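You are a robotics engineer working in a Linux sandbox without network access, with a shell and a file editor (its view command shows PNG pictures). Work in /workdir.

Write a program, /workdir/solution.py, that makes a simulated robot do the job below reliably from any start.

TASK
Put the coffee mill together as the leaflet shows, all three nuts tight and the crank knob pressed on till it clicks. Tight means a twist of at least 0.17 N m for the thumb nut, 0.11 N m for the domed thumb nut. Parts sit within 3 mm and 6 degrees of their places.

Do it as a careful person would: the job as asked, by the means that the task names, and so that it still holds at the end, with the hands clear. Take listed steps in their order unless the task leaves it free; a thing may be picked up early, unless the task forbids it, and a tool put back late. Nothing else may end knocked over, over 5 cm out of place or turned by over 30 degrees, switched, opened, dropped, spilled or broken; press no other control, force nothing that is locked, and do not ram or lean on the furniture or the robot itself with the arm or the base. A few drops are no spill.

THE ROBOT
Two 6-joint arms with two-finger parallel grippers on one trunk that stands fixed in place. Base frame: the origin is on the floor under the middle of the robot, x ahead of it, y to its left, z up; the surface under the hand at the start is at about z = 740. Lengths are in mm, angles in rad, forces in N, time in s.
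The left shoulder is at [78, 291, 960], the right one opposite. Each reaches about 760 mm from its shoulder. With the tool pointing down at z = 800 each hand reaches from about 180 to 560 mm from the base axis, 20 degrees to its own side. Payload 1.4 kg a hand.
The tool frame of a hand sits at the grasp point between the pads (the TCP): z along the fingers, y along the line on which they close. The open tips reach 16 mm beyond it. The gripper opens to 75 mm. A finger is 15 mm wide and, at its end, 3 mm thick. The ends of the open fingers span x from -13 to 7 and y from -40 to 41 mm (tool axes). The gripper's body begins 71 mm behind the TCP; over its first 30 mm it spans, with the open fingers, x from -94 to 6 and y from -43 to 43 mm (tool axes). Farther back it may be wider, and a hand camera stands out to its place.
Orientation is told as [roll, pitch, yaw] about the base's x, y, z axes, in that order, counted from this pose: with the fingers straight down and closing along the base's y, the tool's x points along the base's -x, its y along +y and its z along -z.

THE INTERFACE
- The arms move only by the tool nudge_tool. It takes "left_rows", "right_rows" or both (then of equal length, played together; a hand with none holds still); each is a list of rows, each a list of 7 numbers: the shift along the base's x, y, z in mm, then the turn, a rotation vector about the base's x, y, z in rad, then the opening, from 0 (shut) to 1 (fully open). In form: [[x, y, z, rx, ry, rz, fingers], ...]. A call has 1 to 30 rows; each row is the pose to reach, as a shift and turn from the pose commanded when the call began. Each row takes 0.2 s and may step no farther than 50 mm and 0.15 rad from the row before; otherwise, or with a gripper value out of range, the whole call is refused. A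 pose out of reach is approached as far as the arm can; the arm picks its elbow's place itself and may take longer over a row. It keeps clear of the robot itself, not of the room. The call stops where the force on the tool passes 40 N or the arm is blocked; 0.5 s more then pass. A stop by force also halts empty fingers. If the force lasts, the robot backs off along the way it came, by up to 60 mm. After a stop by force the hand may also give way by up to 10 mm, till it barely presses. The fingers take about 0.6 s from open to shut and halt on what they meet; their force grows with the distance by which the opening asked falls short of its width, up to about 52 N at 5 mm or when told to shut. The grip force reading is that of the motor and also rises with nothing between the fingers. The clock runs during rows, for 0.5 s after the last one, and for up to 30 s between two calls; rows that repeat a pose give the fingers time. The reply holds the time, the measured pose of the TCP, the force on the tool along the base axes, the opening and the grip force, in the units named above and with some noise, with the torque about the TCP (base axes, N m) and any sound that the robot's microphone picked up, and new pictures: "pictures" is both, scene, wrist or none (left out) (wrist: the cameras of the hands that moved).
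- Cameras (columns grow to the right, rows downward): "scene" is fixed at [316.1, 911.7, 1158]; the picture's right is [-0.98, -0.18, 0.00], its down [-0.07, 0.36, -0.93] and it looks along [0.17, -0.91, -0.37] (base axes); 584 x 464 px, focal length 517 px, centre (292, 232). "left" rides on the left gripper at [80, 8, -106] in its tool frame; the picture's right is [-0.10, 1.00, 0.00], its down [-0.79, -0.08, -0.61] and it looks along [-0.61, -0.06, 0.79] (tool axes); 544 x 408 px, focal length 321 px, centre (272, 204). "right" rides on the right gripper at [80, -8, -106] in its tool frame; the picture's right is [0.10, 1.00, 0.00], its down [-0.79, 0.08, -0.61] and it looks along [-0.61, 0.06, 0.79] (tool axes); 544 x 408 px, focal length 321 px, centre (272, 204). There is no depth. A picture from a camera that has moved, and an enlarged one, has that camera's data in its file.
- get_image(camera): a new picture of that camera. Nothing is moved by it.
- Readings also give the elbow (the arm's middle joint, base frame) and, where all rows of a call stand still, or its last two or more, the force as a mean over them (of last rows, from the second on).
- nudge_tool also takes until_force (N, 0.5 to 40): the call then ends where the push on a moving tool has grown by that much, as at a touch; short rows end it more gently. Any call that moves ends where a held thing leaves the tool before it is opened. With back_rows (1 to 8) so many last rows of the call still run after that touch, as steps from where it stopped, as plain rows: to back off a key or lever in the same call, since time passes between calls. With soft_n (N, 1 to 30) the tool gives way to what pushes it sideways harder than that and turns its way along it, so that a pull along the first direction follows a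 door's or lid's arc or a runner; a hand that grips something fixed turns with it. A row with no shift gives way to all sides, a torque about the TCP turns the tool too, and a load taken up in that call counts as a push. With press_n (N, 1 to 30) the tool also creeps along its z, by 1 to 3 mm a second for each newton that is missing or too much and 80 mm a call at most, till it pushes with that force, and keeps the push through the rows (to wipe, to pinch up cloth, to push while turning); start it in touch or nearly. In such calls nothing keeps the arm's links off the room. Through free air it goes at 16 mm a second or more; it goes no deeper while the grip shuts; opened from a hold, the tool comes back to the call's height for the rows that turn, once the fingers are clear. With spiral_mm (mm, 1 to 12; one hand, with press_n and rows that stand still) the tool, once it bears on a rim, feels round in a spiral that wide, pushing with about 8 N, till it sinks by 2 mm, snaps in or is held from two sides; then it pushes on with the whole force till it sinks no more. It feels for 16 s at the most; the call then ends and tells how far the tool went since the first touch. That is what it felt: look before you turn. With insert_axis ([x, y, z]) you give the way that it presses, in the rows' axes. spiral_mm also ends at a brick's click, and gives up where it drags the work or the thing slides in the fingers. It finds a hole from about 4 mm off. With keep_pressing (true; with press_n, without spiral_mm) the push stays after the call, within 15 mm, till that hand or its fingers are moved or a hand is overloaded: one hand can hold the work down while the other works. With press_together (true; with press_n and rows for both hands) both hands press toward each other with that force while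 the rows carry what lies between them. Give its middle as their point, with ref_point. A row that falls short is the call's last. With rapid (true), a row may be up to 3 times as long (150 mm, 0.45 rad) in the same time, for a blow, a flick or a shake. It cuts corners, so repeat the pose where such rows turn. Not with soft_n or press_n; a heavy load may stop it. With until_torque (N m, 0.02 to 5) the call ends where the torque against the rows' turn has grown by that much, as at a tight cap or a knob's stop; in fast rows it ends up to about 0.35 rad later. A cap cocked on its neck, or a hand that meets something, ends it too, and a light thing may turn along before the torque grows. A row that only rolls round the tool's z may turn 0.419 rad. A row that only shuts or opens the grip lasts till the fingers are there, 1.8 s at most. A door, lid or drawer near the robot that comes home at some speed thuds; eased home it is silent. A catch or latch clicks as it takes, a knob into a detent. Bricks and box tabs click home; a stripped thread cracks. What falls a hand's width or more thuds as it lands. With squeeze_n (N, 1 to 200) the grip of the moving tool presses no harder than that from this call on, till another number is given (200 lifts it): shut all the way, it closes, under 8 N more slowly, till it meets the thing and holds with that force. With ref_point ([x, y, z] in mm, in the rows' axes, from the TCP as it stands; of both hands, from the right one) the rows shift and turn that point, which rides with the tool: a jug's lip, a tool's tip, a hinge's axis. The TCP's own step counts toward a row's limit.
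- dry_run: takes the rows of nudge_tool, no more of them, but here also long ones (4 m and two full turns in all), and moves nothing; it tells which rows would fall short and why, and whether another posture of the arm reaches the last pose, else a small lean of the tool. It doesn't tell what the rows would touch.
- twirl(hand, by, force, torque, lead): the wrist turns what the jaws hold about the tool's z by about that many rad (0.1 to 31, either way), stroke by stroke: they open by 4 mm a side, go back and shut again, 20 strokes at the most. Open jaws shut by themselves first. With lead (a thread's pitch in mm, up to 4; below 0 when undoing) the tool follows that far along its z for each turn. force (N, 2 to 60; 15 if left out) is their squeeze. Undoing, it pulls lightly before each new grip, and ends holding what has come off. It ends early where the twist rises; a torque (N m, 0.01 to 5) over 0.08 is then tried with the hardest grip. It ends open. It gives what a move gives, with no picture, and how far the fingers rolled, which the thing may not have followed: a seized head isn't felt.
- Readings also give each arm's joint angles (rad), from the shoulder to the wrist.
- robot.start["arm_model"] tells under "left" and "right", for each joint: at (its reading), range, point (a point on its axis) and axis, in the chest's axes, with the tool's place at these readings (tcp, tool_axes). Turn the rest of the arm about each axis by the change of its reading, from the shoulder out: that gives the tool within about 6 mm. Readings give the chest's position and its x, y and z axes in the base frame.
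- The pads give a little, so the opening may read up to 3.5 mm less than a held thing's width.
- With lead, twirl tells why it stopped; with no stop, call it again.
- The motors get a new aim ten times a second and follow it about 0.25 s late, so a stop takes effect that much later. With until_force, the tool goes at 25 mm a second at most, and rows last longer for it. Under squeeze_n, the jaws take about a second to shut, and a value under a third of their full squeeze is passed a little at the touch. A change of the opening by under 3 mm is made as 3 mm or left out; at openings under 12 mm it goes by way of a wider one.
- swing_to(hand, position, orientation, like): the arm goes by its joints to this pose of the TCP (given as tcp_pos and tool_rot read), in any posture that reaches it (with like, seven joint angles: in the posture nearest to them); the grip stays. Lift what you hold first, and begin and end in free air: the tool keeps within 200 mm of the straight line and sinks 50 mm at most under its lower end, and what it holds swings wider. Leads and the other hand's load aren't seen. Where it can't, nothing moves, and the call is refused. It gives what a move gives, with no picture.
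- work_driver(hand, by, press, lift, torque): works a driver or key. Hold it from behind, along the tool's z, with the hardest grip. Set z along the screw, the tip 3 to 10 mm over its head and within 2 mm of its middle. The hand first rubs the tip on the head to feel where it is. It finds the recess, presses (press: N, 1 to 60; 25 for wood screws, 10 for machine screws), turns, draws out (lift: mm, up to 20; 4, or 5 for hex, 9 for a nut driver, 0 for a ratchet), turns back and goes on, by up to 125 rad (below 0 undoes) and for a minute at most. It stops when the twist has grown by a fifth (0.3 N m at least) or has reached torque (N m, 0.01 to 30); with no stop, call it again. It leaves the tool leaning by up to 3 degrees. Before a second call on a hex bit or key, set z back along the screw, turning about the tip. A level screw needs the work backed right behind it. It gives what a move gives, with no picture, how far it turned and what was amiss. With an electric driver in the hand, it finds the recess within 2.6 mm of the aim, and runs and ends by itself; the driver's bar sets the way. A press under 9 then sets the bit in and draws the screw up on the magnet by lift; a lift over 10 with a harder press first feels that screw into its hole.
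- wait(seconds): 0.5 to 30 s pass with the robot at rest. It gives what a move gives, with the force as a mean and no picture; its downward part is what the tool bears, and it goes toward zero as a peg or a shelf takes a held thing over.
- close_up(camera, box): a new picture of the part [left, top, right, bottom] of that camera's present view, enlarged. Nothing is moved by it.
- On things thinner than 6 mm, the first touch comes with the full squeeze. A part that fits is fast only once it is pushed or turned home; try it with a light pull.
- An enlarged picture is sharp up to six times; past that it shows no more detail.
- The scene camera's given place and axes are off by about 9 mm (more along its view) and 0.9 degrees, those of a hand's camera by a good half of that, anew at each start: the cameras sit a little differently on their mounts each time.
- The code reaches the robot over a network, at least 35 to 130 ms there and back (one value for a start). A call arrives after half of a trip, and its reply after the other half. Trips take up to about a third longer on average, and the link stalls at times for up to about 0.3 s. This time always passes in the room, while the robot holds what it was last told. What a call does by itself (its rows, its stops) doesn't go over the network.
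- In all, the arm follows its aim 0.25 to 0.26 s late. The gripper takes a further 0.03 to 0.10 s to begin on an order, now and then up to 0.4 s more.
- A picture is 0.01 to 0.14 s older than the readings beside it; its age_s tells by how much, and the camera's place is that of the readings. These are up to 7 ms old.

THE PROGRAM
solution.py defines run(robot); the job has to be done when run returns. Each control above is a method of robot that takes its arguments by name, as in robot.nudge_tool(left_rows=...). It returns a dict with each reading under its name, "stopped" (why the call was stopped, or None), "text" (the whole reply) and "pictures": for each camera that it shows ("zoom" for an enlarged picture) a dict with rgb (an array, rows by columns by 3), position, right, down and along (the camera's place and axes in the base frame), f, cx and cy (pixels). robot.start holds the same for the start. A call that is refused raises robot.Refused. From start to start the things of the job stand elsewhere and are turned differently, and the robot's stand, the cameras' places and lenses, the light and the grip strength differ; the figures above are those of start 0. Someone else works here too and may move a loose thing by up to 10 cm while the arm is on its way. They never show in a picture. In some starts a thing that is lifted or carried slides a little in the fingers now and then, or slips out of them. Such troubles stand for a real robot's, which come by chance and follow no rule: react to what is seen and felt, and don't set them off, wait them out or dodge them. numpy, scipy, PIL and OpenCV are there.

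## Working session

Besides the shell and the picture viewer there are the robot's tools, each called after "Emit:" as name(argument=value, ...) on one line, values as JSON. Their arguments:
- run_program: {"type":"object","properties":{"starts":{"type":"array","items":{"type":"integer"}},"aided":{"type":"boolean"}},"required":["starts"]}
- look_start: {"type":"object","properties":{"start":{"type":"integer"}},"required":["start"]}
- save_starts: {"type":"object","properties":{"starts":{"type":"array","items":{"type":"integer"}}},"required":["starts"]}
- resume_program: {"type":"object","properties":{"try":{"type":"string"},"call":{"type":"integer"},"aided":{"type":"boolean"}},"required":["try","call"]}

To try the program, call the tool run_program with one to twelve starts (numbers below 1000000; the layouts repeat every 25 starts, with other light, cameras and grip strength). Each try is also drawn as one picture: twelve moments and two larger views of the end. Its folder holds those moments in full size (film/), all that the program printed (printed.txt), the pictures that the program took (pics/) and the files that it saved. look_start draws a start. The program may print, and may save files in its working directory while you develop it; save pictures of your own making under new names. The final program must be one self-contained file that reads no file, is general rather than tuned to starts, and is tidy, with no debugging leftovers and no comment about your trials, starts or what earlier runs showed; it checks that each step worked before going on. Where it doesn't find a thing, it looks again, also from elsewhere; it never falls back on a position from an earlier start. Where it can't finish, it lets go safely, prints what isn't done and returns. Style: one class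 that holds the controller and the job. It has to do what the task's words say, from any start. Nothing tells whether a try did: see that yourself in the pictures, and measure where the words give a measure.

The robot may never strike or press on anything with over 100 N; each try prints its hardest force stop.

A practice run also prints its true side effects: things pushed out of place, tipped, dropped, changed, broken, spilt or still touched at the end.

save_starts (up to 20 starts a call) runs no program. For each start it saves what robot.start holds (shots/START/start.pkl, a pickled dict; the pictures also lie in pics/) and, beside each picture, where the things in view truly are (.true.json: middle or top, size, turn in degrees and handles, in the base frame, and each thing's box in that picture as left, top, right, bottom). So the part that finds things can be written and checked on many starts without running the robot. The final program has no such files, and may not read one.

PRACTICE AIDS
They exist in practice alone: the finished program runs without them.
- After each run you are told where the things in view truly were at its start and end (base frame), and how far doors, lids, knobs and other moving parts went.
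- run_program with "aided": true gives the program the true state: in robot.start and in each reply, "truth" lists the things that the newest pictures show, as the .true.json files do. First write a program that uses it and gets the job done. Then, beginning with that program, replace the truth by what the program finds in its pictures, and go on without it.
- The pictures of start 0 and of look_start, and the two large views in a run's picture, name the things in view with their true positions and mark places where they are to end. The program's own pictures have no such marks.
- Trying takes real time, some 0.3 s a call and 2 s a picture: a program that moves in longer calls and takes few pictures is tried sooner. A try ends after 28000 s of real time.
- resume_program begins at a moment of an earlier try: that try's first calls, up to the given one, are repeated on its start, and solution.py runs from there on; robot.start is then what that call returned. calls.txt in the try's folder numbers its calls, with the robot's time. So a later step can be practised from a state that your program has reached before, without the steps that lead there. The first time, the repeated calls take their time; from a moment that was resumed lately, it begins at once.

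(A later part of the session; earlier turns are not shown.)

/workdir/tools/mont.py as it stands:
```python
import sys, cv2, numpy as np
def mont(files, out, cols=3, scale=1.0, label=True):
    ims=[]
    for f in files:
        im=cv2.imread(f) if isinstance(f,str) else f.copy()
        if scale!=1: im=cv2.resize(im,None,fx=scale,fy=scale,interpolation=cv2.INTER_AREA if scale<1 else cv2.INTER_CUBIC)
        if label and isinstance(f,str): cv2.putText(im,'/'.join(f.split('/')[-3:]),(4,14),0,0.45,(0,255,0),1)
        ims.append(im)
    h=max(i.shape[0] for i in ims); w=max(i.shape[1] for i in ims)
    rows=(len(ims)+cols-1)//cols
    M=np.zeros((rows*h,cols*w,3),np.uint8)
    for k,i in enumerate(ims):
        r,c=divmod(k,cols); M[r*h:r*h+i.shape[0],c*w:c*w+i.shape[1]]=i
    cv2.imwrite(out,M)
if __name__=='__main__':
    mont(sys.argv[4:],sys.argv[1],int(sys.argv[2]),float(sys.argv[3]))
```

```bash
cd /workdir; cat src/i_job.py src/dev.py; cat src/c_vis.py
```

```text
    # ------------------------------------------------------------ the job

    def recover(self):
        """Get both hands empty and into free air; what they hold goes back to where it was taken."""
        for arm in self.arms:
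            if arm.held:
                self.grip(arm, 0, squeeze_n=200)
                if not self.grips(arm, arm.grip.width):
                    self.lose(arm.held)
                    arm.held, arm.weight = None, 0.0
            elif arm.retreat is not None and arm.asked < arm.opening + 1:
                self.grip(arm, arm.opening + 14)
            self.withdraw(arm)
            if arm.held:
                self.set_down(arm, *arm.origin)

    def attempt(self, thing, step):
        """Do a step of the job; after a setback, tidy up, find what has got lost, and try again."""
        self.caution = 1.0
        for self.setbacks in range(14):
            self.shyness *= 0.6 if self.setbacks else 0
            try:
                self.recover()
                if self.disturbed or thing.lost:
                    self.search()
                return step(thing)
            except (Setback, ValueError) as setback:
                print(f'{thing.name}: {setback}')
                self.caution *= 0.5 if isinstance(setback, DeadEnd) else 1
        raise Setback(f'the {thing.name} could not be dealt with')

    def finish_drawer(self, drawer):
        if drawer.host is None:
            self.put_drawer_in()
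        self.shut_drawer()
        drawer.done = True

    def finish_case(self, case):
        before = case.pose
        self.settle_case()
        if self.setbacks or not self.same_place(before, case.pose):
            self.shut_drawer()
        case.done = True

    def finish_part(self, thing):
        rule = FITTINGS[thing.name]
        if thing.fitted:
            self.look_down(thing, PART_VIEWS)
            self.confirm(self.arms[0], thing)
        else:
            self.fit(thing)
        if rule.torque:
            self.tighten(thing)
        elif thing.kind == 'knob':
            self.press_knob()
        thing.done = True

    def build(self):
        try:
            self.survey()
            self.attempt(self.things['drawer'], self.finish_drawer)
            self.attempt(self.things['case'], self.finish_case)
            for thing in self.parts()[2:]:
                self.attempt(thing, self.finish_part)
        except Exception as trouble:
            print(f'Giving up: {trouble}.')
        self.tidy_up()
        left = [name for name in FITTINGS if name not in self.things or not self.things[name].done]
        print('Not done: ' + ', '.join(left) + '.' if left else 'The coffee mill is put together.')

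    def abandon(self, arm):
        """Lower what the hand holds straight down till it bears on something, and leave it there."""
        height = (self.hand(arm) @ arm.grasp)[2, 3] - TABLE
        with contextlib.suppress(Setback):
            self.go(arm, raised(self.hand(arm), -height), 5, touching=True, until_force=18)
        self.let_go(arm, self.hand(arm) @ arm.grasp)

    def tidy_up(self):
        """Leave both hands empty and clear of the work."""
        for self.setbacks in range(4):
            self.shyness, self.caution = 0.0, 0.5 ** self.setbacks
            try:
                for arm in self.arms:
                    if arm.held and self.setbacks > 1:
                        self.abandon(arm)
                self.recover()
                for arm in self.arms:
                    self.park(arm)
                return
            except Setback as setback:
                print(f'tidying up: {setback}')


def run(robot):
    MillBuilder(robot).build()


# ================= dev harness =================
import pickle, time, os, re, traceback
import sys, types
sys.modules['devmod']=types.ModuleType('devmod'); sys.modules['devmod'].Record=Record; Record.__module__='devmod'
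np.set_printoptions(precision=1,suppress=True,linewidth=190)
TN={'coffee mill case':'case','mill drawer':'drawer','grinding ring':'ring','spindle':'spindle','hopper':'hopper','hopper lid':'lid','bush':'bush','setting wheel':'wheel','crank':'crank','washer':'washer','thumb nut':'nut','domed thumb nut':'dome','crank knob':'knob'}
def tpose(t):
    T=standing(*t['centre'][:2],t['foot_top_z'][0],t['yaw']*DEG)
    return T@shift(-41.6,0,0) if t['name']=='crank' else T
def ps(T): return f"({T[0,3]:.1f},{T[1,3]:.1f},{T[2,3]:.1f} y{yaw_of(T)/DEG:.1f} t{T[0,2]/DEG:.1f},{T[1,2]/DEG:.1f})"
def hs(T): return f"({T[0,3]:.0f},{T[1,3]:.0f},{T[2,3]:.0f} y{math.atan2(-T[0,1],T[1,1])/DEG:.0f} p{math.acos(min(1,-T[2,2]))/DEG:.0f})"
def drawn(view,items,others=()):
    im=view.rgb[...,::-1].copy()
    for p in outline(view,items,np.eye(4),others,7).pixels: cv2.circle(im,(int(p[0]*16-8),int(p[1]*16-8)),12,(0,255,0),-1,cv2.LINE_AA,4)
    return im
def packed(p): return {**p,'rgb':cv2.imencode('.png',np.asarray(p['rgb']))[1]}
LOG=[None]
class Dev(MillBuilder):
    n=0; t=0; depth=0; quiet=False
    def __init__(s,robot):
        s.truth={}; super().__init__(robot); s.note(robot.start); s.cpu=time.process_time()
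    def log(s,*a):
        if LOG[0] is None: LOG[0]=open('log.txt','a')
        print(f'[{s.n} {s.t:.0f}s]'+' '*s.depth,*a,file=LOG[0],flush=True)
    def note(s,r):
        seen={}
        for t in r.get('truth') or ():
            if t['name'] in TN: seen.setdefault(TN[t['name']],{})[tuple(t['centre'])]=t
        for k,v in seen.items(): s.truth[k]=(s.n,list(v.values()))
    def tr(s,name):
        n,l=s.truth.get(name.split()[-1],(0,[]))
        return f'T@{s.n-n}'+''.join(f"({t['centre'][0]:.0f},{t['centre'][1]:.0f},{t['foot_top_z'][0]:.0f} y{t['yaw']:.0f} t{t['tilt']:.0f})" for t in l)
    def call(s,control,**a):
        try: r=super().call(control,**a)
        except Setback as e: s.log('REFUSED',e); raise
        s.n+=1; s.t=r.get('time_s',s.t); s.last={k:v for k,v in r.items() if k!='pictures'}; s.note(r)
        extra=[l for l in r['text'].split('\n') if not re.match(r'(left|right)_|time_s|chest|(left|right) joints allow|truth|stops so far',l) and l.strip()] if control not in('close_up','get_image','dry_run') else []
        if r.get('stopped') or extra: s.log('!!',control,r.get('stopped'),str(extra)[:300])
        return r
    def save(s,tag):
        d={k:v for k,v in vars(s).items() if k!='robot'}; st=getattr(s,'start0',None) or s.robot.start
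        d['start0']={'pictures':{k:{**p,'rgb':np.zeros_like(p['rgb'])} for k,p in st['pictures'].items()}}
        pickle.dump(d,open(f'ck_{s.n:04d}_{tag}.pkl','wb'))
    @classmethod
    def load(c,robot,fn):
        s=c.__new__(c); s.caution=1.0; vars(s).update(pickle.load(open(fn,'rb')))
        class R:
            start=s.start0
            def __getattr__(self,k): return getattr(robot,k)
        s.robot=R(); return s
    def sight_among(s,arm,thing,poses,spread):
        p=super().sight_among(arm,thing,poses,spread)
        s.log('scan',arm.side[0],thing.name,p is not None and (ps(p),(inverse(thing.host.pose)@p)[:3,3]),s.tr(thing.name))
        if s.lastview is not None: cv2.imwrite(f'v{s.n:04d}_scan_{thing.kind}.jpg',drawn(s.lastview,[(sh,(thing.pose if p is None else p)@q) for sh,q in s.body(thing)],s.scenery(thing)),[1,80])
        s.lastview=None; return p
    def look_at(s,*a):
        v=super().look_at(*a); Dev.lastview=v; vars(s).pop('lastview',None); return v
    def match(s,view,thing,radius,spread,widths=(4,3,2,.8),starts=24):
        f=super().match(view,thing,radius,spread,widths,starts)
        if len(widths)==4:
            d=twist_between(thing.pose,f.pose)*[1,1,1,57,57,57]
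            s.log('see',view.arm.side[0],thing.name+('*' if view.arm.held is thing else ''),f'{f.support:.2f}/{f.count}','d',d,ps(f.pose),s.tr(thing.name))
            cv2.imwrite(f'v{s.n:04d}_{thing.kind}.jpg',drawn(view,[(sh,f.pose@p) for sh,p in s.body(thing)],s.scenery(thing)),[1,80])
        elif len(widths)==2 and f.count>=20 and f.support<.5:
            s.log('review',thing.name,f'{f.support:.2f}/{f.count}',ps(thing.pose),s.tr(thing.name))
            cv2.imwrite(f'v{s.n:04d}_review_{thing.kind}.jpg',drawn(view,s.scenery()),[1,80])
        return f
    def find(s,t,views):
        r=super().find(t,views); s.log('find',t.name,'/'.join(f'{x*100:.0f}' for x in sorted([x[0] for x in r],reverse=True)[:3]),'LOST' if t.lost else '',ps(t.pose),s.tr(t.name)); return r
    def take_stock(s,views):
        s.keep(views,'survey'); super().take_stock(views)
    def keep(s,views,tag):
        st=s.robot.start
        pickle.dump(dict(start={**{k:v for k,v in st.items() if k!='pictures'},'pictures':{k:packed(p) for k,p in st['pictures'].items()}},truth=[t for n,l in s.truth.values() for t in l]+(st.get('truth') or []),
            log=[dict(side=v.arm.side,pic=packed(v.picture),push=v.push,opening=v.opening) for v in views]),open(tag+'.pkl','wb'))
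    def look(s,arm,picture=None):
        picture=picture or s.call('get_image',camera=arm.side)['pictures'][arm.side]
        v=super().look(arm,picture); v.picture=picture; return v
    def attempt(s,thing,step):
        s.save(thing.name.replace(' ','')); s.log('=====',thing.name,f'cpu {time.process_time()-s.cpu:.0f}')
        def logged(t):
            try: return step(t)
            except Setback as e: s.log('SETBACK',thing.name,e,'<',' '.join(f.name for f in traceback.extract_tb(e.__traceback__)[1:] if f.name!='wrapper')); raise
            except Exception: s.log('CRASH',traceback.format_exc()); raise
        return super().attempt(thing,logged)
    def follow(s,arm,poses,**k):
        r=super().follow(arm,poses,**k)
        if k.get('rapid') and k.get('touching'): s.log('stroke',f'Tz {arm.twist} op {arm.opening}',hs(s.hand(arm)))
        return r
    def arrive(s,arm,goal):
        send=s.send
        def logged(a,aims,o,**k):
            r=send(a,aims,o,**k); s.log('arrive',len(aims),(goal-s.hand(arm))[:3,3]); return r
        s.send=logged
        try: super().arrive(arm,goal)
        finally: del s.send
    def withdraw(s,arm):
        if not(arm.held and arm.retreat is not None): return super().withdraw(arm)
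        goal=s.solve(arm,arm.retreat)[0]; super().withdraw(arm); w=arm.weight; arm.weight=1; p=s.sag(arm,arm.aim); arm.weight=w
        s.log('weigh',arm.held.kind,w,'miss',(goal-s.angles(arm))*1e3,'perN',p*1e3)
    def sight_held(s,arm):
        super().sight_held(arm); s.scenery(); s.log('held',ps(arm.held.pose))
    def offset(s,arm,pose):
        o=super().offset(arm,pose)
        if getattr(s,'lastoff',None)!=s.n: s.log('at',o)
        s.lastoff=s.n; return o
    def grip(s,arm,opening,**k):
        r=super().grip(arm,opening,**k)
        if opening==0 and k.get('squeeze_n')!=30: s.log('grip',arm.side[0],k,arm.opening,hs(s.hand(arm)))
        return r
    def scene(s,p,r=110):
        c=s.robot.start['pictures']['scene']; Y=np.array([c['right'],c['down'],c['along']])@(np.array(p)-c['position']); u,v=Y[:2]/Y[2]*c['f']+[c['cx'],c['cy']]; w=r*c['f']/Y[2]
        s.call('close_up',camera='scene',box=[int(max(0,u-w*1.26)),int(max(0,v-w)),int(min(584,u+w*1.26)),int(min(464,v+w))])
def traced(name,show=None,result=None):
    def wrapper(s,*a,**k):
        if show: s.log(name,show(s,*a,**k))
        s.depth+=1
        try: r=getattr(MillBuilder,name)(s,*a,**k)
        finally: s.depth-=1
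        if result: s.log(name,'->',result(r))
        return r
    setattr(Dev,name,wrapper)
traced('pick',lambda s,arm,t,g:f'{arm.side} {t.name} {hs(t.pose@g.pose)}')
traced('set_down',lambda s,arm,p,h=None:ps(p))
traced('let_go',lambda s,arm,*a:hs(s.hand(arm)))
traced('relay',lambda s,t:t.name)
traced('search',lambda s:[t.name for t in s.things.values() if t.lost])
traced('choose_site',None,ps); traced('choose_dock',None,ps)
traced('slide_on',lambda s,arm,m,w,t:f'{w} {hs(s.hand(arm))}',str); traced('lower',lambda s,*a:'',str)
traced('caught',None,str); traced('unshifted',None,str); traced('rise',None,lambda r:r and round(r,1)); traced('sight_drawer',None,lambda r:round(r,1)); traced('free_arc',None,lambda r:np.array(r)/DEG)
for name in('shut_drawer','tighten','take_crank','press_knob','confirm','tidy_up','put_drawer_in'): traced(name,lambda s,*a:'')
# ---------------------------------------------------------------- pictures

MARCH = np.r_[0.6, 1.2, 2, np.arange(3, 230, 2.5)]
FINGER_WIRE = np.array([(7.7, 2, 15.3), (7.7, 7.4, -12.7), (7.9, 22.4, -49.2), (8, 0, 15),
                        (-5.5, 0, 13.3), (-45.6, 1.8, -33.4)])


def make_view(picture, camera, tool, opening):
    """A hand camera's picture, with the poses of the camera and of the hand that hides part of it."""
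    rgb = np.asarray(picture['rgb'])
    image = cv2.GaussianBlur(np.sqrt(rgb.astype(np.float32) * 255 + 400), (0, 0), 0.7)
    return Record(rgb=rgb, image=image, f=picture['f'], centre=np.array([picture['cx'], picture['cy']]),
                  size=np.array(rgb.shape[1::-1]), camera=camera, tool=tool, opening=opening,
                  hulls=hand_hulls(round(opening))[:-1], field=None, tints=None)


def project(view, points):
    local = carry(inverse(view.camera), points)
    return local[..., :2] / np.maximum(local[..., 2:], 1) * view.f + view.centre


def sight_lines(view, pixels):
    flat = (np.asarray(pixels, float) - view.centre) / view.f
    return np.concatenate([flat, np.ones(flat.shape[:-1] + (1,))], -1) @ view.camera[:3, :3].T


def on_level(view, pixels, z):
    lines = sight_lines(view, pixels)
    return view.camera[:3, 3] + lines * ((z - view.camera[2, 3]) / np.minimum(lines[..., 2:], -1e-3))


def sample(image, pixels):
    pixels = (pixels - 0.5).astype(np.float32)
    return cv2.remap(image, pixels[..., 0], pixels[..., 1], cv2.INTER_LINEAR, borderMode=cv2.BORDER_REPLICATE)


def behind_shape(shape, pose, points, eye):
    back = inverse(pose)
    points = carry(back, points)
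    lines = carry(back, eye) - points
    ranges = np.linalg.norm(lines, axis=1)
    lines /= ranges[:, None]
    along = ((shape.middle - points) * lines).sum(1)
    miss = np.linalg.norm(points + lines * along[:, None] - shape.middle, axis=1)
    hidden = (miss < shape.reach) & (along > -shape.reach)
    if hidden.any():
        steps = np.maximum(along[hidden] - shape.reach, 0)[:, None] + MARCH[MARCH < 2 * shape.reach]
        steps = np.minimum(steps, ranges[hidden, None])
        hidden[hidden] = filled(shape, points[hidden, None] + lines[hidden, None] * steps[..., None]).any(1)
    return hidden


def in_sight(view, points, blockers):
    """Which points show in the picture, past the robot and the (shape, pose) pairs."""
    pixels = project(view, points)
    eye, back = view.camera[:3, 3], inverse(view.tool)
    seen = ((pixels > 3) & (pixels < view.size - 3)).all(1) & ~behind_platform(points, eye)
    seen[seen] = ~behind_hulls(view.hulls, carry(back, points[seen]), carry(back, eye), 0.7)
    for shape, pose in blockers:
        seen[seen] = ~behind_shape(shape, pose, points[seen], eye)
    return seen


def edge_normals(view, points, directions):
    """Where edge points lie in the picture, the edges' normals there, and the pixels per mm along them."""
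    pixels = project(view, points)
    along = (project(view, points + 0.05 * directions) - pixels) / 0.05
    stretch = np.linalg.norm(along, axis=1) + 1e-9
    return pixels, np.c_[-along[:, 1], along[:, 0]] / stretch[:, None], stretch


def alone(shape):
    return [(shape, np.eye(4))]


def outline(view, body, pose, others=(), spacing=4.0):
    """The edge points that should show of a body, a list of (shape, pose within the body) pairs."""
    eye = view.camera[:3, 3]
    parts = [(shape, pose @ place) for shape, place in body]
    scale = view.f / min(length(carry(place, shape.middle) - eye) for shape, place in parts)
    points, directions = [], []
    for shape, place in parts:
        local = shape_edges(shape, carry(inverse(place), eye), spacing / scale)
        points.append(carry(place, local[0]))
        directions.append(local[1] @ place[:3, :3].T)
    points = np.concatenate(points)
    pixels, normals, stretch = edge_normals(view, points, np.concatenate(directions))
    seen = stretch > 0.2 * scale
    seen[seen] = in_sight(view, points[seen], [*parts, *others])
    return Record(points=points[seen], pixels=pixels[seen], normals=normals[seen], scale=scale)


def edges_across(view, pixels, normals, width):
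    """The three strongest edges within `width` pixels along each normal: offsets and strengths."""
    steps = np.arange(-width - 2, width + 3)
    line = pixels[:, None] + normals[:, None] * steps[:, None]
    aside = np.c_[normals[:, 1], -normals[:, 0]][:, None]
    profile = sum(sample(view.image, line + k * aside) for k in (-1.5, 0, 1.5)) / 3
    slope = np.linalg.norm(profile[:, 2:] - profile[:, :-2], axis=2) / 2
    before, here, after = slope[:, :-2], slope[:, 1:-1], slope[:, 2:]
    strength = np.where((here > before) & (here >= after), here, 0)
    offset = steps[2:-2] + 0.5 * (before - after) / np.minimum(before - 2 * here + after, -1e-6) * (strength > 0)
    best = np.argsort(-strength, 1)[:, :3]
    return np.take_along_axis(offset, best, 1), np.take_along_axis(strength, best, 1)


def pixel_effects(view, points, pixels, normals, origin):
    """How far each edge point moves along its normal for a twist about the origin."""
    depth = carry(inverse(view.camera), points)[:, 2:]
    slant = -((pixels - view.centre) / view.f * normals).sum(1)
    push = np.c_[normals, slant] * view.f / depth @ view.camera[:3, :3].T
    return np.c_[push, np.cross(points - origin, push)]


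def match_edges(effects, offsets, strengths, stiffness, pull, width, blur, starts=1):
    """The twist that best lays the edge points on edges, against a spring that holds the prior.

    Edges that run side by side are easily mistaken for each other; more starts guard against that.
    """
    leeway = np.linalg.inv(effects.T @ effects / len(effects) / (0.16 * width) ** 2 + stiffness)
    twists = np.random.default_rng(0).normal(size=(starts, 6)) @ np.linalg.cholesky(leeway).T
    twists[0] = 0
    quality, rows = np.clip((strengths - 1) / 8, 0, 1) ** 0.7, np.arange(len(effects))
    spreads = (np.geomspace(max(width * 0.6, blur), max(width * 0.25, blur), 7) if starts == 1
               else np.geomspace(max(width * 0.3, blur), 1.3 * blur, 10))
    for spread in spreads:
        fitness = quality / (1 + ((offsets - (twists @ effects.T)[..., None]) / spread) ** 2) ** 2
        best = fitness.argmax(2)
        weights = np.take_along_axis(fitness, best[..., None], 2)[..., 0] / (2 * blur) ** 2
        information = (effects.T * weights[:, None]) @ effects
        forces = (weights * offsets[rows, best]) @ effects + pull
        twists = np.linalg.solve(information + stiffness, forces[..., None])[..., 0]
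    index = (weights.sum(1) * (2 * blur) ** 2 - (twists * (twists @ stiffness - 2 * pull)).sum(1)).argmax()
    hits = (np.abs(offsets - (effects @ twists[index])[:, None]) < 1.6 * blur) & (strengths > 2)
    return twists[index], information[index], hits.any(1)


def refine(view, body, pose, spread, others=(), widths=(3, 1.5, 0.8), prior=None, starts=1):
    """Fit a body's pose to the picture, searching the given widths (mm) in turn.

    spread is the doubt, in the prior pose's own axes, of its three shifts and three turns.
    """
    prior = pose if prior is None else prior
    axes = both_axes(prior[:3, :3])
    stiffness = axes @ np.diag(np.array(spread, float) ** -2) @ axes.T
    for width in widths:
        edge = outline(view, body, pose, others)
        if len(edge.points) < 10:
            return Record(pose=pose, support=0.0, count=0, information=np.zeros((6, 6)))
        pixels, blur = max(2, round(width * edge.scale)), max(0.75, 0.22 * edge.scale)
        twist, information, hits = match_edges(
            pixel_effects(view, edge.points, edge.pixels, edge.normals, pose[:3, 3]),
            *edges_across(view, edge.pixels, edge.normals, pixels), stiffness, stiffness @ twist_between(pose, prior),
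            pixels, blur, starts if width > 1 else 1)
        pose = displaced(pose, twist)
    return Record(pose=pose, support=hits.mean(), count=len(hits), information=information)


def edge_field(image, blur):
    """Edge direction at each pixel as a double angle, of length near one at any clear edge."""
    dx, dy = cv2.Sobel(image, cv2.CV_32F, 1, 0) / 8, cv2.Sobel(image, cv2.CV_32F, 0, 1) / 8
    cos, sin = (dx * dx - dy * dy).sum(2), (2 * dx * dy).sum(2)
    return cv2.GaussianBlur(np.dstack([cos, sin]) / (np.hypot(cos, sin) + 12)[..., None], (0, 0), blur)


def doubled(normals):
    return np.c_[normals[:, 0] ** 2 - normals[:, 1] ** 2, 2 * normals[:, 0] * normals[:, 1]]


def seek(view, body, pose, radius, others=()):
    """Slide a body across the line of sight, by up to `radius` mm, to where it best meets edges."""
    edge = outline(view, body, pose, others)
    if len(edge.points) < 10:
        return pose
    if view.field is None:
        view.field = edge_field(view.image, max(1.2, 0.4 * edge.scale))
    reach = int(radius * edge.scale) + 1
    field = np.pad(view.field, ((reach, reach), (reach, reach), (0, 0)))
    score = np.zeros((2 * reach + 1, 2 * reach + 1), np.float32)
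    for (u, v), direction in zip(edge.pixels.astype(int), doubled(edge.normals).astype(np.float32)):
        score += field[v:v + 2 * reach + 1, u:u + 2 * reach + 1] @ direction
    step = np.array(cv2.minMaxLoc(score)[3]) - reach
    depth = carry(inverse(view.camera), edge.points)[:, 2].mean()
    return shift(*view.camera[:3, :2] @ step * depth / view.f) @ pose


def finger_edges(opening, camera_y):
    """Points on the fingers' edges that the hand's own camera sees, with their directions."""
    found = []
    for side in (-1, 1):
        wire = FINGER_WIRE * (1, side, 1) + (0, side * opening / 2, 0)
        runs = [(0, 1), (1, 2)] + [(3, 4), (4, 5)] * int(side * camera_y < opening / 2 - 6)
        found += [segment(0.93 * wire[a] + 0.07 * wire[b], 0.13 * wire[a] + 0.87 * wire[b], 1.5) for a, b in runs]
    return np.concatenate([f[0] for f in found]), np.concatenate([f[1] for f in found])


def fit_mount(views, mount):
    """Where the camera sits on the hand, from pictures of its fingers at several openings."""
    views = [copy.copy(view) for view in views]
    wires = [finger_edges(view.opening, mount[1, 3]) for view in views]
    grid = np.stack(np.meshgrid(*[np.arange(-14, 14.1, 1.0)] * 3), -1).reshape(-1, 3)
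    score = -(grid ** 2).sum(1) / 100
    for view, (points, directions) in zip(views, wires):
        view.camera = mount
        normals = edge_normals(view, points[::2], directions[::2])[1]
        seen = sample(edge_field(view.image, 1.2), project(view, points[::2] - grid[:, None]))
        score += (seen * doubled(normals)).sum((1, 2))
    twist = np.r_[grid[score.argmax()], 0, 0, 0]
    stiffness = np.diag(CALIBRATION_SPREAD[11:] ** -2)
    for width in (4, 3, 2, 2):
        parts = []
        for view, (points, directions) in zip(views, wires):
            view.camera = displaced(mount, twist)
            pixels, normals, _ = edge_normals(view, points, directions)
            parts.append((-pixel_effects(view, points, pixels, normals, view.camera[:3, 3]),
                          *edges_across(view, pixels, normals, width)))
        step, information, hits = match_edges(*map(np.concatenate, zip(*parts)), stiffness, -stiffness @ twist,
                                              width, 0.75)
        twist = twist + step
    return Record(twist=twist, information=information, support=hits.mean())


def loosened(information, spread):
    """The information that is left of a fit when errors of this size come on top."""
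    return np.linalg.solve(np.eye(6) + information @ np.diag(np.square(spread)), information)
```

```bash
cd /workdir; cat tools/ed.py tools/w4.py tools/vw.py tools/ck.py tools/sv.py tools/u1.py tools/u5.py | cut -c1-220; cat exp/full.py; ls tools | tr '\n' ' '; ls tries | tail -15 | tr '\n' ' '
```

```text
def sub(fn,a,b,c=1):
    fn='/workdir/src/'+fn; s=open(fn).read(); assert a in s,(fn,a); open(fn,'w').write(s.replace(a,b,c))
def span(fn,a,b,new):
    fn='/workdir/src/'+fn; s=open(fn).read(); i=s.index(a); j=s.index(b,i) if b else len(s); open(fn,'w').write(s[:i]+new+s[j:])
from vw import *
fs=[]
def yellow(v,pose):
    toward=(v.camera-pose)[:3,3]*(1,1,0); toward/=length(toward)
    pts=pose[:3,3]+(0,0,3)+np.outer([5.5,7,8.5,-4.5,-5.5,-6.5],toward)
    px=project(v,pts); c=sample(cv2.blur(v.rgb,(5,5)),px[None])[0]+4.0
    return px,np.log(c[:,1]/c[:,2])
for run,n in (('047_start102',621),('049_start132',626),('049_start134',688),('049_start138',720)):
    s=ck(run,n); L=[l for l in logged(run) if l.n<=n]
    w=L[-1]; sp=[l for l in L if l.name=='spindle'][-1]
    a=s.arms[w.side=='r']; v=viewof(s,run,n,w.side,18.8)
    spindle=s.things['spindle']; wa=s.things['washer']
    s.put(spindle,sp.pose,spindle.host); s.put(wa,w.pose)
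    f=MillBuilder.match(s,v,wa,3,(2,2,2,.04,.04,.04)); s.put(wa,f.pose)
    px,y=yellow(v,f.pose)
    g=MillBuilder.match(s,v,spindle,10,(4,4,2,.03,.03,.05))
    print(run,np.round(y*100),'geom',(inverse(g.pose)@f.pose)[:3,3],g.support,g.count)
    im=drawn(v,[(sh,g.pose@p) for sh,p in s.body(spindle)],s.scenery(spindle))
    for p in px: cv2.circle(im,(int(p[0]),int(p[1])),3,(0,0,255),-1)
    cv2.imwrite(f'/workdir/viz/s{n}.jpg',im); fs.append(f'/workdir/viz/s{n}.jpg')
os.system('python /workdir/tools/mont.py /workdir/viz/m.png 4 0.8 '+' '.join(fs))
from ck import *
def logged(run):
    """(call, side, name, held, support, pose, truth) of each sighting"""
    out=[]
    for l in open(f'/workdir/runs/{run}/log.txt'):
        m=re.match(r'\[(\d+) \d+s\] *see (\w) ([a-z ]+?)(\*?) ([\d.]+)/\d+ d \[.*?\] \(([-\d.]+),([-\d.]+),([-\d.]+) y([-\d.]+) t([-\d.]+),([-\d.]+)\) T@(\d+)(.*)',l)
        if m:
            x,y,z,yaw,a,b=map(float,m.groups()[5:11]); T=[tuple(map(float,t)) for t in re.findall(r'\(([-\d]+),([-\d]+),([-\d]+) y([-\d]+) t(\d+)\)',m[13])]
            out.append(Record(n=int(m[1]),side=m[2],name=m[3],held=bool(m[4]),support=float(m[5]),pose=displaced(standing(x,y,z,yaw*DEG),np.array([0,0,0,-b*DEG,a*DEG,0])),truth=min(T,key=lambda t:math.hypot(t[0]-x,t[1]-y
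    return out
def viewof(s,run,n,side,opening):
    fn=picfile(run,n); a=s.arms[side=='r']; a.opening=opening
    return MillBuilder.look(s,a,pic(fn))

@functools.lru_cache(None)
def picmap(run):
    F=sorted([f for f in glob.glob(f'/workdir/runs/{run}/pics/*.png') if '/000_' not in f],key=lambda f:int(f.split('/')[-1].split('_')[0]))
    C=[int(l.split()[0]) for l in open(f'/workdir/runs/{run}/calls.txt') if 'close_up' in l or 'get_image' in l]
    assert len(F)==len(C),(len(F),len(C)); return dict(zip(C,F))
def picfile(run,n): return picmap(run)[n]
from sv import *
from PIL import Image
def ck(run,n=None):
    f=sorted(glob.glob(f'/workdir/runs/{run}/ck_*.pkl')); f=[x for x in f if n is None or int(x.split('ck_')[1][:4])<=n][-1]
    return Dev.load(None,f)
def pic(fn):
    p=json.load(open(fn.replace('.png','.json'))); p['rgb']=np.array(Image.open(fn).convert('RGB')); return p
"""offline survey data"""
import sys,glob,pickle,json,time
sys.path.insert(0,'/workdir/tools')
open('/workdir/viz/all.py','w').write(''.join(open(f).read() for f in sorted(glob.glob('/workdir/src/[a-z]_*.py'))+['/workdir/src/dev.py']))
exec(compile(open('/workdir/viz/all.py').read(),'/workdir/viz/all.py','exec'))
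from mont import mont
TN['spindle block']='block'
def loadsv(n,cls=None):
    d=pickle.load(open(sorted(glob.glob(f'/workdir/runs/*_start{n}/survey.pkl'))[-1],'rb'))
    for p in list(d['start']['pictures'].values())+[l['pic'] for l in d['log']]: p['rgb']=cv2.imdecode(p['rgb'],1)
    s=(cls or MillBuilder)(Record(start=d['start'])); views=[]
    for l in d['log']:
        a=s.arms[l['side']=='right']; a.push=l['push']; a.opening=l['opening']; views.append(s.look(a,picture=l['pic']))
    T={}
    for t in d['truth']:
        k=TN.get(t['name'])
        if k=='nut' and k in T and length(T[k][:2,3]-t['centre'][:2])>8: k='nut2'
        if k and k not in T: T[k]=tpose(t)
    if 'spindle' in T: T['block']=standing(*T['spindle'][:2,3],740,yaw_of(T['spindle']))
    pegs=[t['centre'] for t in d['truth'] if t['name']=='bamboo peg']
    return s,views,T,pegs
from ck import *
from t9 import why
def best(s,t,n=4):
    r=GRIPS[t.kind]; cloud=s.cloud(t)
    print(t.name,ps(t.pose),'dist',[round(length((t.pose-x.foot)[:2,3])) for x in s.arms],'back',round(s.back))
    L=sorted([(-(w:=np.min([why(s,arm,p@g.pose,g.opening,cloud) for p in lift_from(upright(t.pose))],0)).min(),arm.side[0],g.handicap,hs(t.pose@g.pose),str(w.round())) for arm in s.arms for g in r.grasps])
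    for l in L[:n]: print('   ',*l[1:])
if __name__=='__main__':
    s=ck('047_start103'); best(s,s.things['second nut'])
    s=ck('047_start101'); best(s,s.things['second nut'])
    s=ck('047_start100'); best(s,s.things['second nut']); best(s,s.things['first nut'])
    s=ck('047_start113'); best(s,s.things['crank'])
from rdry import *
from u1 import best
from top import top,sheet
class Stop(BaseException): pass
def upto(seed,name):
    s=rsetup(seed); att=s.attempt
    def a(t,step):
        if t.name==name: raise Stop
        return att(t,step)
    s.attempt=a
    try:
        with contextlib.redirect_stdout(io.StringIO()): s.build()
    except Stop: pass
    del s.attempt; return s
if __name__=='__main__':
    ims=[]
    for a in sys.argv[1:]:
        seed,name=a.split(':'); name={'n1':'first nut','n2':'second nut'}.get(name,name)
        s=upto(int(seed),name); best(s,s.things[name],5); ims.append(top(s,a))
    sheet(ims,'/workdir/viz/top.png',2)
def run(robot):
    s=Dev(robot)
    try: s.build()
    except Exception: s.log('CRASH',traceback.format_exc()); print(traceback.format_exc()[-600:])
    s.log('END',f'cpu {time.process_time()-s.cpu:.0f}'); s.scene(s.things['case'].pose[:3,3]+(0,0,110),130); s.log(*[n+s.tr(n) for n in s.truth])
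__pycache__ b.sh ck.py col.py col2.py cover.py devbase.py dry.py dryall.sh e1.py e2.py e3.py e4.py ed.py geo.py kin.py lg.sh mk.sh mont.py off.py plot.py rdry.py st.py sv.py t1.py t10.py t11.py t12.py t13.py t14.py t15.py t16.py t17.py t18.py t19.py t2.py t20.py t21.py t22.py t3.py t30.py t31.py t32.py t33.py t34.py t4.py t5.py t6.py t7.py t8.py t9.py tab.py top.py u1.py u2.py u3.py u4.py u5.py u6.py vis.py vw.py w1.py w2.py w3.py w4.py w5.py ls: cannot access 'tries': No such file or directory
```

```bash
cd /workdir; cat tools/dry.py tools/rdry.py tools/w1.py | cut -c1-240
```

```text
"""offline kinematic dry run: dry.py [-v] starts"""
from sv import *
import io,contextlib
V='-v' in sys.argv
class Dry(MillBuilder):
    t=0; depth=0
    def log(s,*a):
        s.lines.append(f'[{s.t:.0f}s c{time.process_time()-s.c0:.0f}]'+' '*s.depth+' '.join(map(str,a)))
        if V: print(s.lines[-1],file=sys.stderr)
    def call(s,control,**a):
        s.t+=.15
        if control!='nudge_tool': return {}
        arm=s.arms['right_rows' in a]; rows=a[arm.side+'_rows']; s.t+=.5+.2*len(rows); op=rows[-1][6]*75; r={'stopped':None,'text':''}
        if abs(op-arm.asked)>1:
            s.t+=.6; arm.opening=op
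            if op==0 and a.get('squeeze_n'):
                s.t+=.5; arm.opening=s.w-1 if arm.side=='left' or s.cur.kind!='knob' or s.cur.host is None else 40
                r['heard']='snap'
        return r
    def drive(s,arm,path,opening=None,touching=False,rest=1,**o):
        r=super().drive(arm,path,opening,True,rest,**o); arm.push=np.zeros(6); arm.readings=path[-1]-arm.calibration[5:11]; arm.aim=arm.readings.copy()
        if o.get('rapid') and touching:
            arm.twist=.05+max(0,s.cur.turned-6.2)*8 ; arm.twist=min(arm.twist,.25 if not s.hard else .4)
        return r
    def grip(s,arm,opening,**o):
        s.hard=o.get('squeeze_n')==200; return super().grip(arm,opening,**o)
    def shows(s,arm,thing):
        lens=make_view(s.robot.start['pictures'][arm.side],s.hand(arm)@camera_mount(arm),s.hand(arm),arm.opening); o=s.scenery(thing)
        return len(outline(lens,s.body(thing),thing.pose,o,spacing=2).pixels)
    def sight(s,arm,thing,radius=10,spread=None):
        n=s.shows(arm,thing); s.t+=.2
        if n<40: s.log('POORVIEW',thing.name,n,arm.side,hs(s.hand(arm)))
        return thing.pose if n>=10 else None
    def sight_among(s,arm,thing,poses,spread):
        return s.sight(arm,thing)
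    def sight_held(s,arm):
        n=s.shows(arm,arm.held); s.t+=.2
        if n<25: s.log('POORVIEW held',arm.held.name,n)
    def check_turn(s,arm,thing): pass
    def review(s,arm): s.t+=.2
    def travel(s,arm,goal,opening=None,**o):
        try: return super().travel(arm,goal,opening,**o)
        except Setback:
            from t9 import why
            w=arm.opening if arm.held else max(opening or 0,arm.opening); cloud=np.r_[s.cloud(*[arm.held] if arm.held else []),s.partner_cloud(arm)]; tree=cKDTree(cloud)
            f=lambda p:(why(s,arm,p,w,cloud).round(),round(s.load_clearance(arm,p,tree)))
            s.log('NOWAY from',hs(s.hand(arm)),*f(s.hand(arm)),'to',hs(goal),*f(goal))
            if V:
                R=[]
                for path in s.routes(arm,s.angles(arm),s.solve(arm,goal)[0],0,lambda a:0):
                    P=[s.hand(arm,a) for a in path]; P=[p for p in P if min(length((p-goal)[:3,3]),length((p-P[0])[:3,3]))>60] or P
                    g=[min(s.clearance(arm,p,w,cloud),s.load_clearance(arm,p,tree)) for p in P]; R.append((min(g),len(R),P[np.argmin(g)]))
                g,i,p=max(R,key=lambda r:r[0]); s.log(' best',round(g),i,hs(p),*f(p))
            raise
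    def search(s):
        for t in s.things.values(): t.lost=False
        s.disturbed=False
    def survey(s): s.t=60
    def pick(s,arm,t,g): s.cur=t; s.w=g.width; s.log('pick',arm.side,t.name,hs(t.pose@g.pose)); super().pick(arm,t,g)
    def attempt(s,thing,step):
        s.log('=====',thing.name); s.cur=thing
        def logged(t):
            try: return step(t)
            except Setback as e: s.nset=getattr(s,'nset',0)+1; assert s.nset<5,'too many'; s.log('SETBACK',thing.name,e,'<',' '.join(f.name for f in traceback.extract_tb(e.__traceback__)[1:] if f.name!='wrapper')); raise
        return super().attempt(thing,logged)
def tr(name,show=None,result=None):
    def wrapper(s,*a,**k):
        if show: s.log(name,show(s,*a,**k))
        s.depth+=1
        try: r=getattr(MillBuilder,name)(s,*a,**k)
        finally: s.depth-=1
        if result: s.log(name,'->',result(r))
        return r
    setattr(Dry,name,wrapper)
tr('set_down',lambda s,arm,p,h=None:ps(p)); tr('let_go',lambda s,arm,*a:hs(s.hand(arm))); tr('relay',lambda s,t:t.name)
tr('choose_site',None,ps); tr('choose_dock',None,ps); tr('free_arc',None,lambda r:np.array(r)/DEG); tr('slide_on',lambda s,*a:'')
def setup(n,cls=Dry):
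    s,views,T,pegs=loadsv(n,cls); d=pickle.load(open(f'/workdir/viz/cal{n}.pkl','rb')); s.lines=[]; s.c0=time.process_time()
    s.things=d['things']
    for t in s.things.values(): t.fitted=False
    for a,c in zip(s.arms,d['cal']): a.calibration=c; a.aim=a.readings.copy(); a.asked=a.opening
    for t in s.loose():
        t.shape=SHAPES[t.kind]
        k={'first nut':'nut','second nut':'nut2'}.get(t.name,t.name)
        if k in T: s.put(t,d['M']@T[k])
        t.lost=False
    o=np.concatenate([carry(t.pose,t.shape.outline) for t in s.loose()])
    s.bench,s.back=ConvexHull(o[:,:2]).equations,o[:,0].max()+10
    return s
if __name__=='__main__':
  for n in [int(a) for a in sys.argv[1:] if a!='-v']:
    s=setup(n); s.log('case',ps(s.things['case'].pose)); b=io.StringIO()
    try:
        with contextlib.redirect_stdout(b): s.build()
    except Exception: s.log('CRASH',traceback.format_exc()[-900:] if getattr(s,'nset',0)<5 else 'too many')
    open(f'/workdir/viz/dry{n}.txt','w').write('\n'.join(s.lines))
    c=lambda k:sum(k in l for l in s.lines)
    print(n,f'{s.t:.0f}s cpu{time.process_time()-s.c0:.0f}','relays',c('relay'),'casemoves',c(' case ('),'setbacks',c('SETBACK'),'poor',c('POORVIEW'),'crash',c('CRASH'),b.getvalue().split('\n')[-2:][0][:70],flush=True)
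"""randomised dry run: rdry.py [-v] seeds"""
from dry import *
class RDry(Dry):
    def pick(s,arm,t,g):
        if s.moves and t.host is None and t.name not in s.touched and s.rng.random()<.15:
            tree=cKDTree(s.cloud(t)[:,:2])
            for _ in range(40):
                a=s.rng.uniform(0,7); d=s.rng.uniform(30,100); p=shift(d*math.cos(a),d*math.sin(a))@t.pose@turn(2,s.rng.normal()*.2); o=carry(p,t.shape.outline)
                if tree.query(carry(p,t.shape.skin)[:,:2])[0].min()>15 and s.on_bench(o).min()>-12 and o[:,0].min()>185:
                    s.moves-=1; s.put(t,p); s.log('MOVED',t.name,ps(p)); s.nset=getattr(s,'nset',0)-1; raise Setback('moved')
        s.touched.add(t.name); super().pick(arm,t,g)
    def set_down(s,arm,pose,host=None):
        t=arm.held; super().set_down(arm,pose,host)
        if host is None: s.put(t,t.pose@standing(*s.rng.normal(size=2)*2.5,0,s.rng.normal()*.02))
    def attempt(s,thing,step):
        s.log('=====',thing.name); s.cur=thing
        def logged(t):
            try: return step(t)
            except Setback as e: s.log('SETBACK' if str(e)!='moved' else 'mv',thing.name,e,'<',' '.join(f.name for f in traceback.extract_tb(e.__traceback__)[1:] if f.name!='wrapper')); raise
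            except Exception: s.log('CRASH',traceback.format_exc()[-900:]); raise
        return MillBuilder.attempt(s,thing,logged)
def rsetup(seed):
    n=100+seed%24; s=setup(n,RDry); s.rng=rng=np.random.default_rng(seed); s.moves=2; s.touched=set()
    cal=pickle.load(open(f'/workdir/viz/cal{100+rng.integers(24)}.pkl','rb'))['cal']
    for a,c in zip(s.arms,cal): a.calibration=c
    M=shift(400,50)@standing(*rng.normal(size=2)*5,0,rng.normal()*.01)@shift(-400,-50)
    for t in s.loose(): s.put(t,M@t.pose@standing(*rng.normal(size=2)*2,0,rng.normal()*.02))
    s.seen=[]; s.widen_bench(); return s
if __name__=='__main__':
  for seed in [int(a) for a in sys.argv[1:] if a!='-v']:
    s=rsetup(seed); s.log('case',ps(s.things['case'].pose)); b=io.StringIO()
    with contextlib.redirect_stdout(b): s.build()
    open(f'/workdir/viz/rdry{seed}.txt','w').write('\n'.join(s.lines))
    c=lambda k:sum(k in l for l in s.lines)
    print(seed,100+seed%24,f'{s.t:.0f}s cpu{time.process_time()-s.c0:.0f}','rel',c('relay'),'mv',c('MOVED'),'set',c('SETBACK'),'poor',c('POORVIEW'),'crash',c('CRASH'),'OK' if 'is put together' in b.getvalue() else b.getvalue().split('\n')[-
from sv import *
n=int(sys.argv[1])
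s,views,T,pegs=loadsv(n)
L=MillBuilder.landmark
def lm(s,kind,views):
    g=L(s,kind,views)
    for v,m,f in g: print(kind,views.index(v),v.arm.side,ps(f.pose),f'{f.support:.2f}/{f.count}','true',ps(T[kind]))
    return g
MillBuilder.landmark=lm
C=MillBuilder.calibrate
def cal(s,views,sg):
    C(s,views,sg)
    print('cal',len(sg),[(views.index(v),getattr(t,'name',t.kind)) for v,t,f in sg][:60])
    for a in s.arms: print('  ',a.side,(a.calibration-CALIBRATION_MEAN)/CALIBRATION_SPREAD)
MillBuilder.calibrate=cal
F=MillBuilder.find
def fd(s,t,views):
    r=F(s,t,views); print('find',t.name,[round(x[0],2) for x in r],ps(t.pose),t.lost); return r
MillBuilder.find=fd
s.take_stock(views)
import os
for i,v in enumerate(views): cv2.imwrite(f'/workdir/viz/s{i:02d}.jpg',drawn(v,s.scenery()))
os.system('python /workdir/tools/mont.py /workdir/viz/m.png 4 0.8 '+' '.join(f'/workdir/viz/s{i:02d}.jpg' for i in range(len(views))))
```

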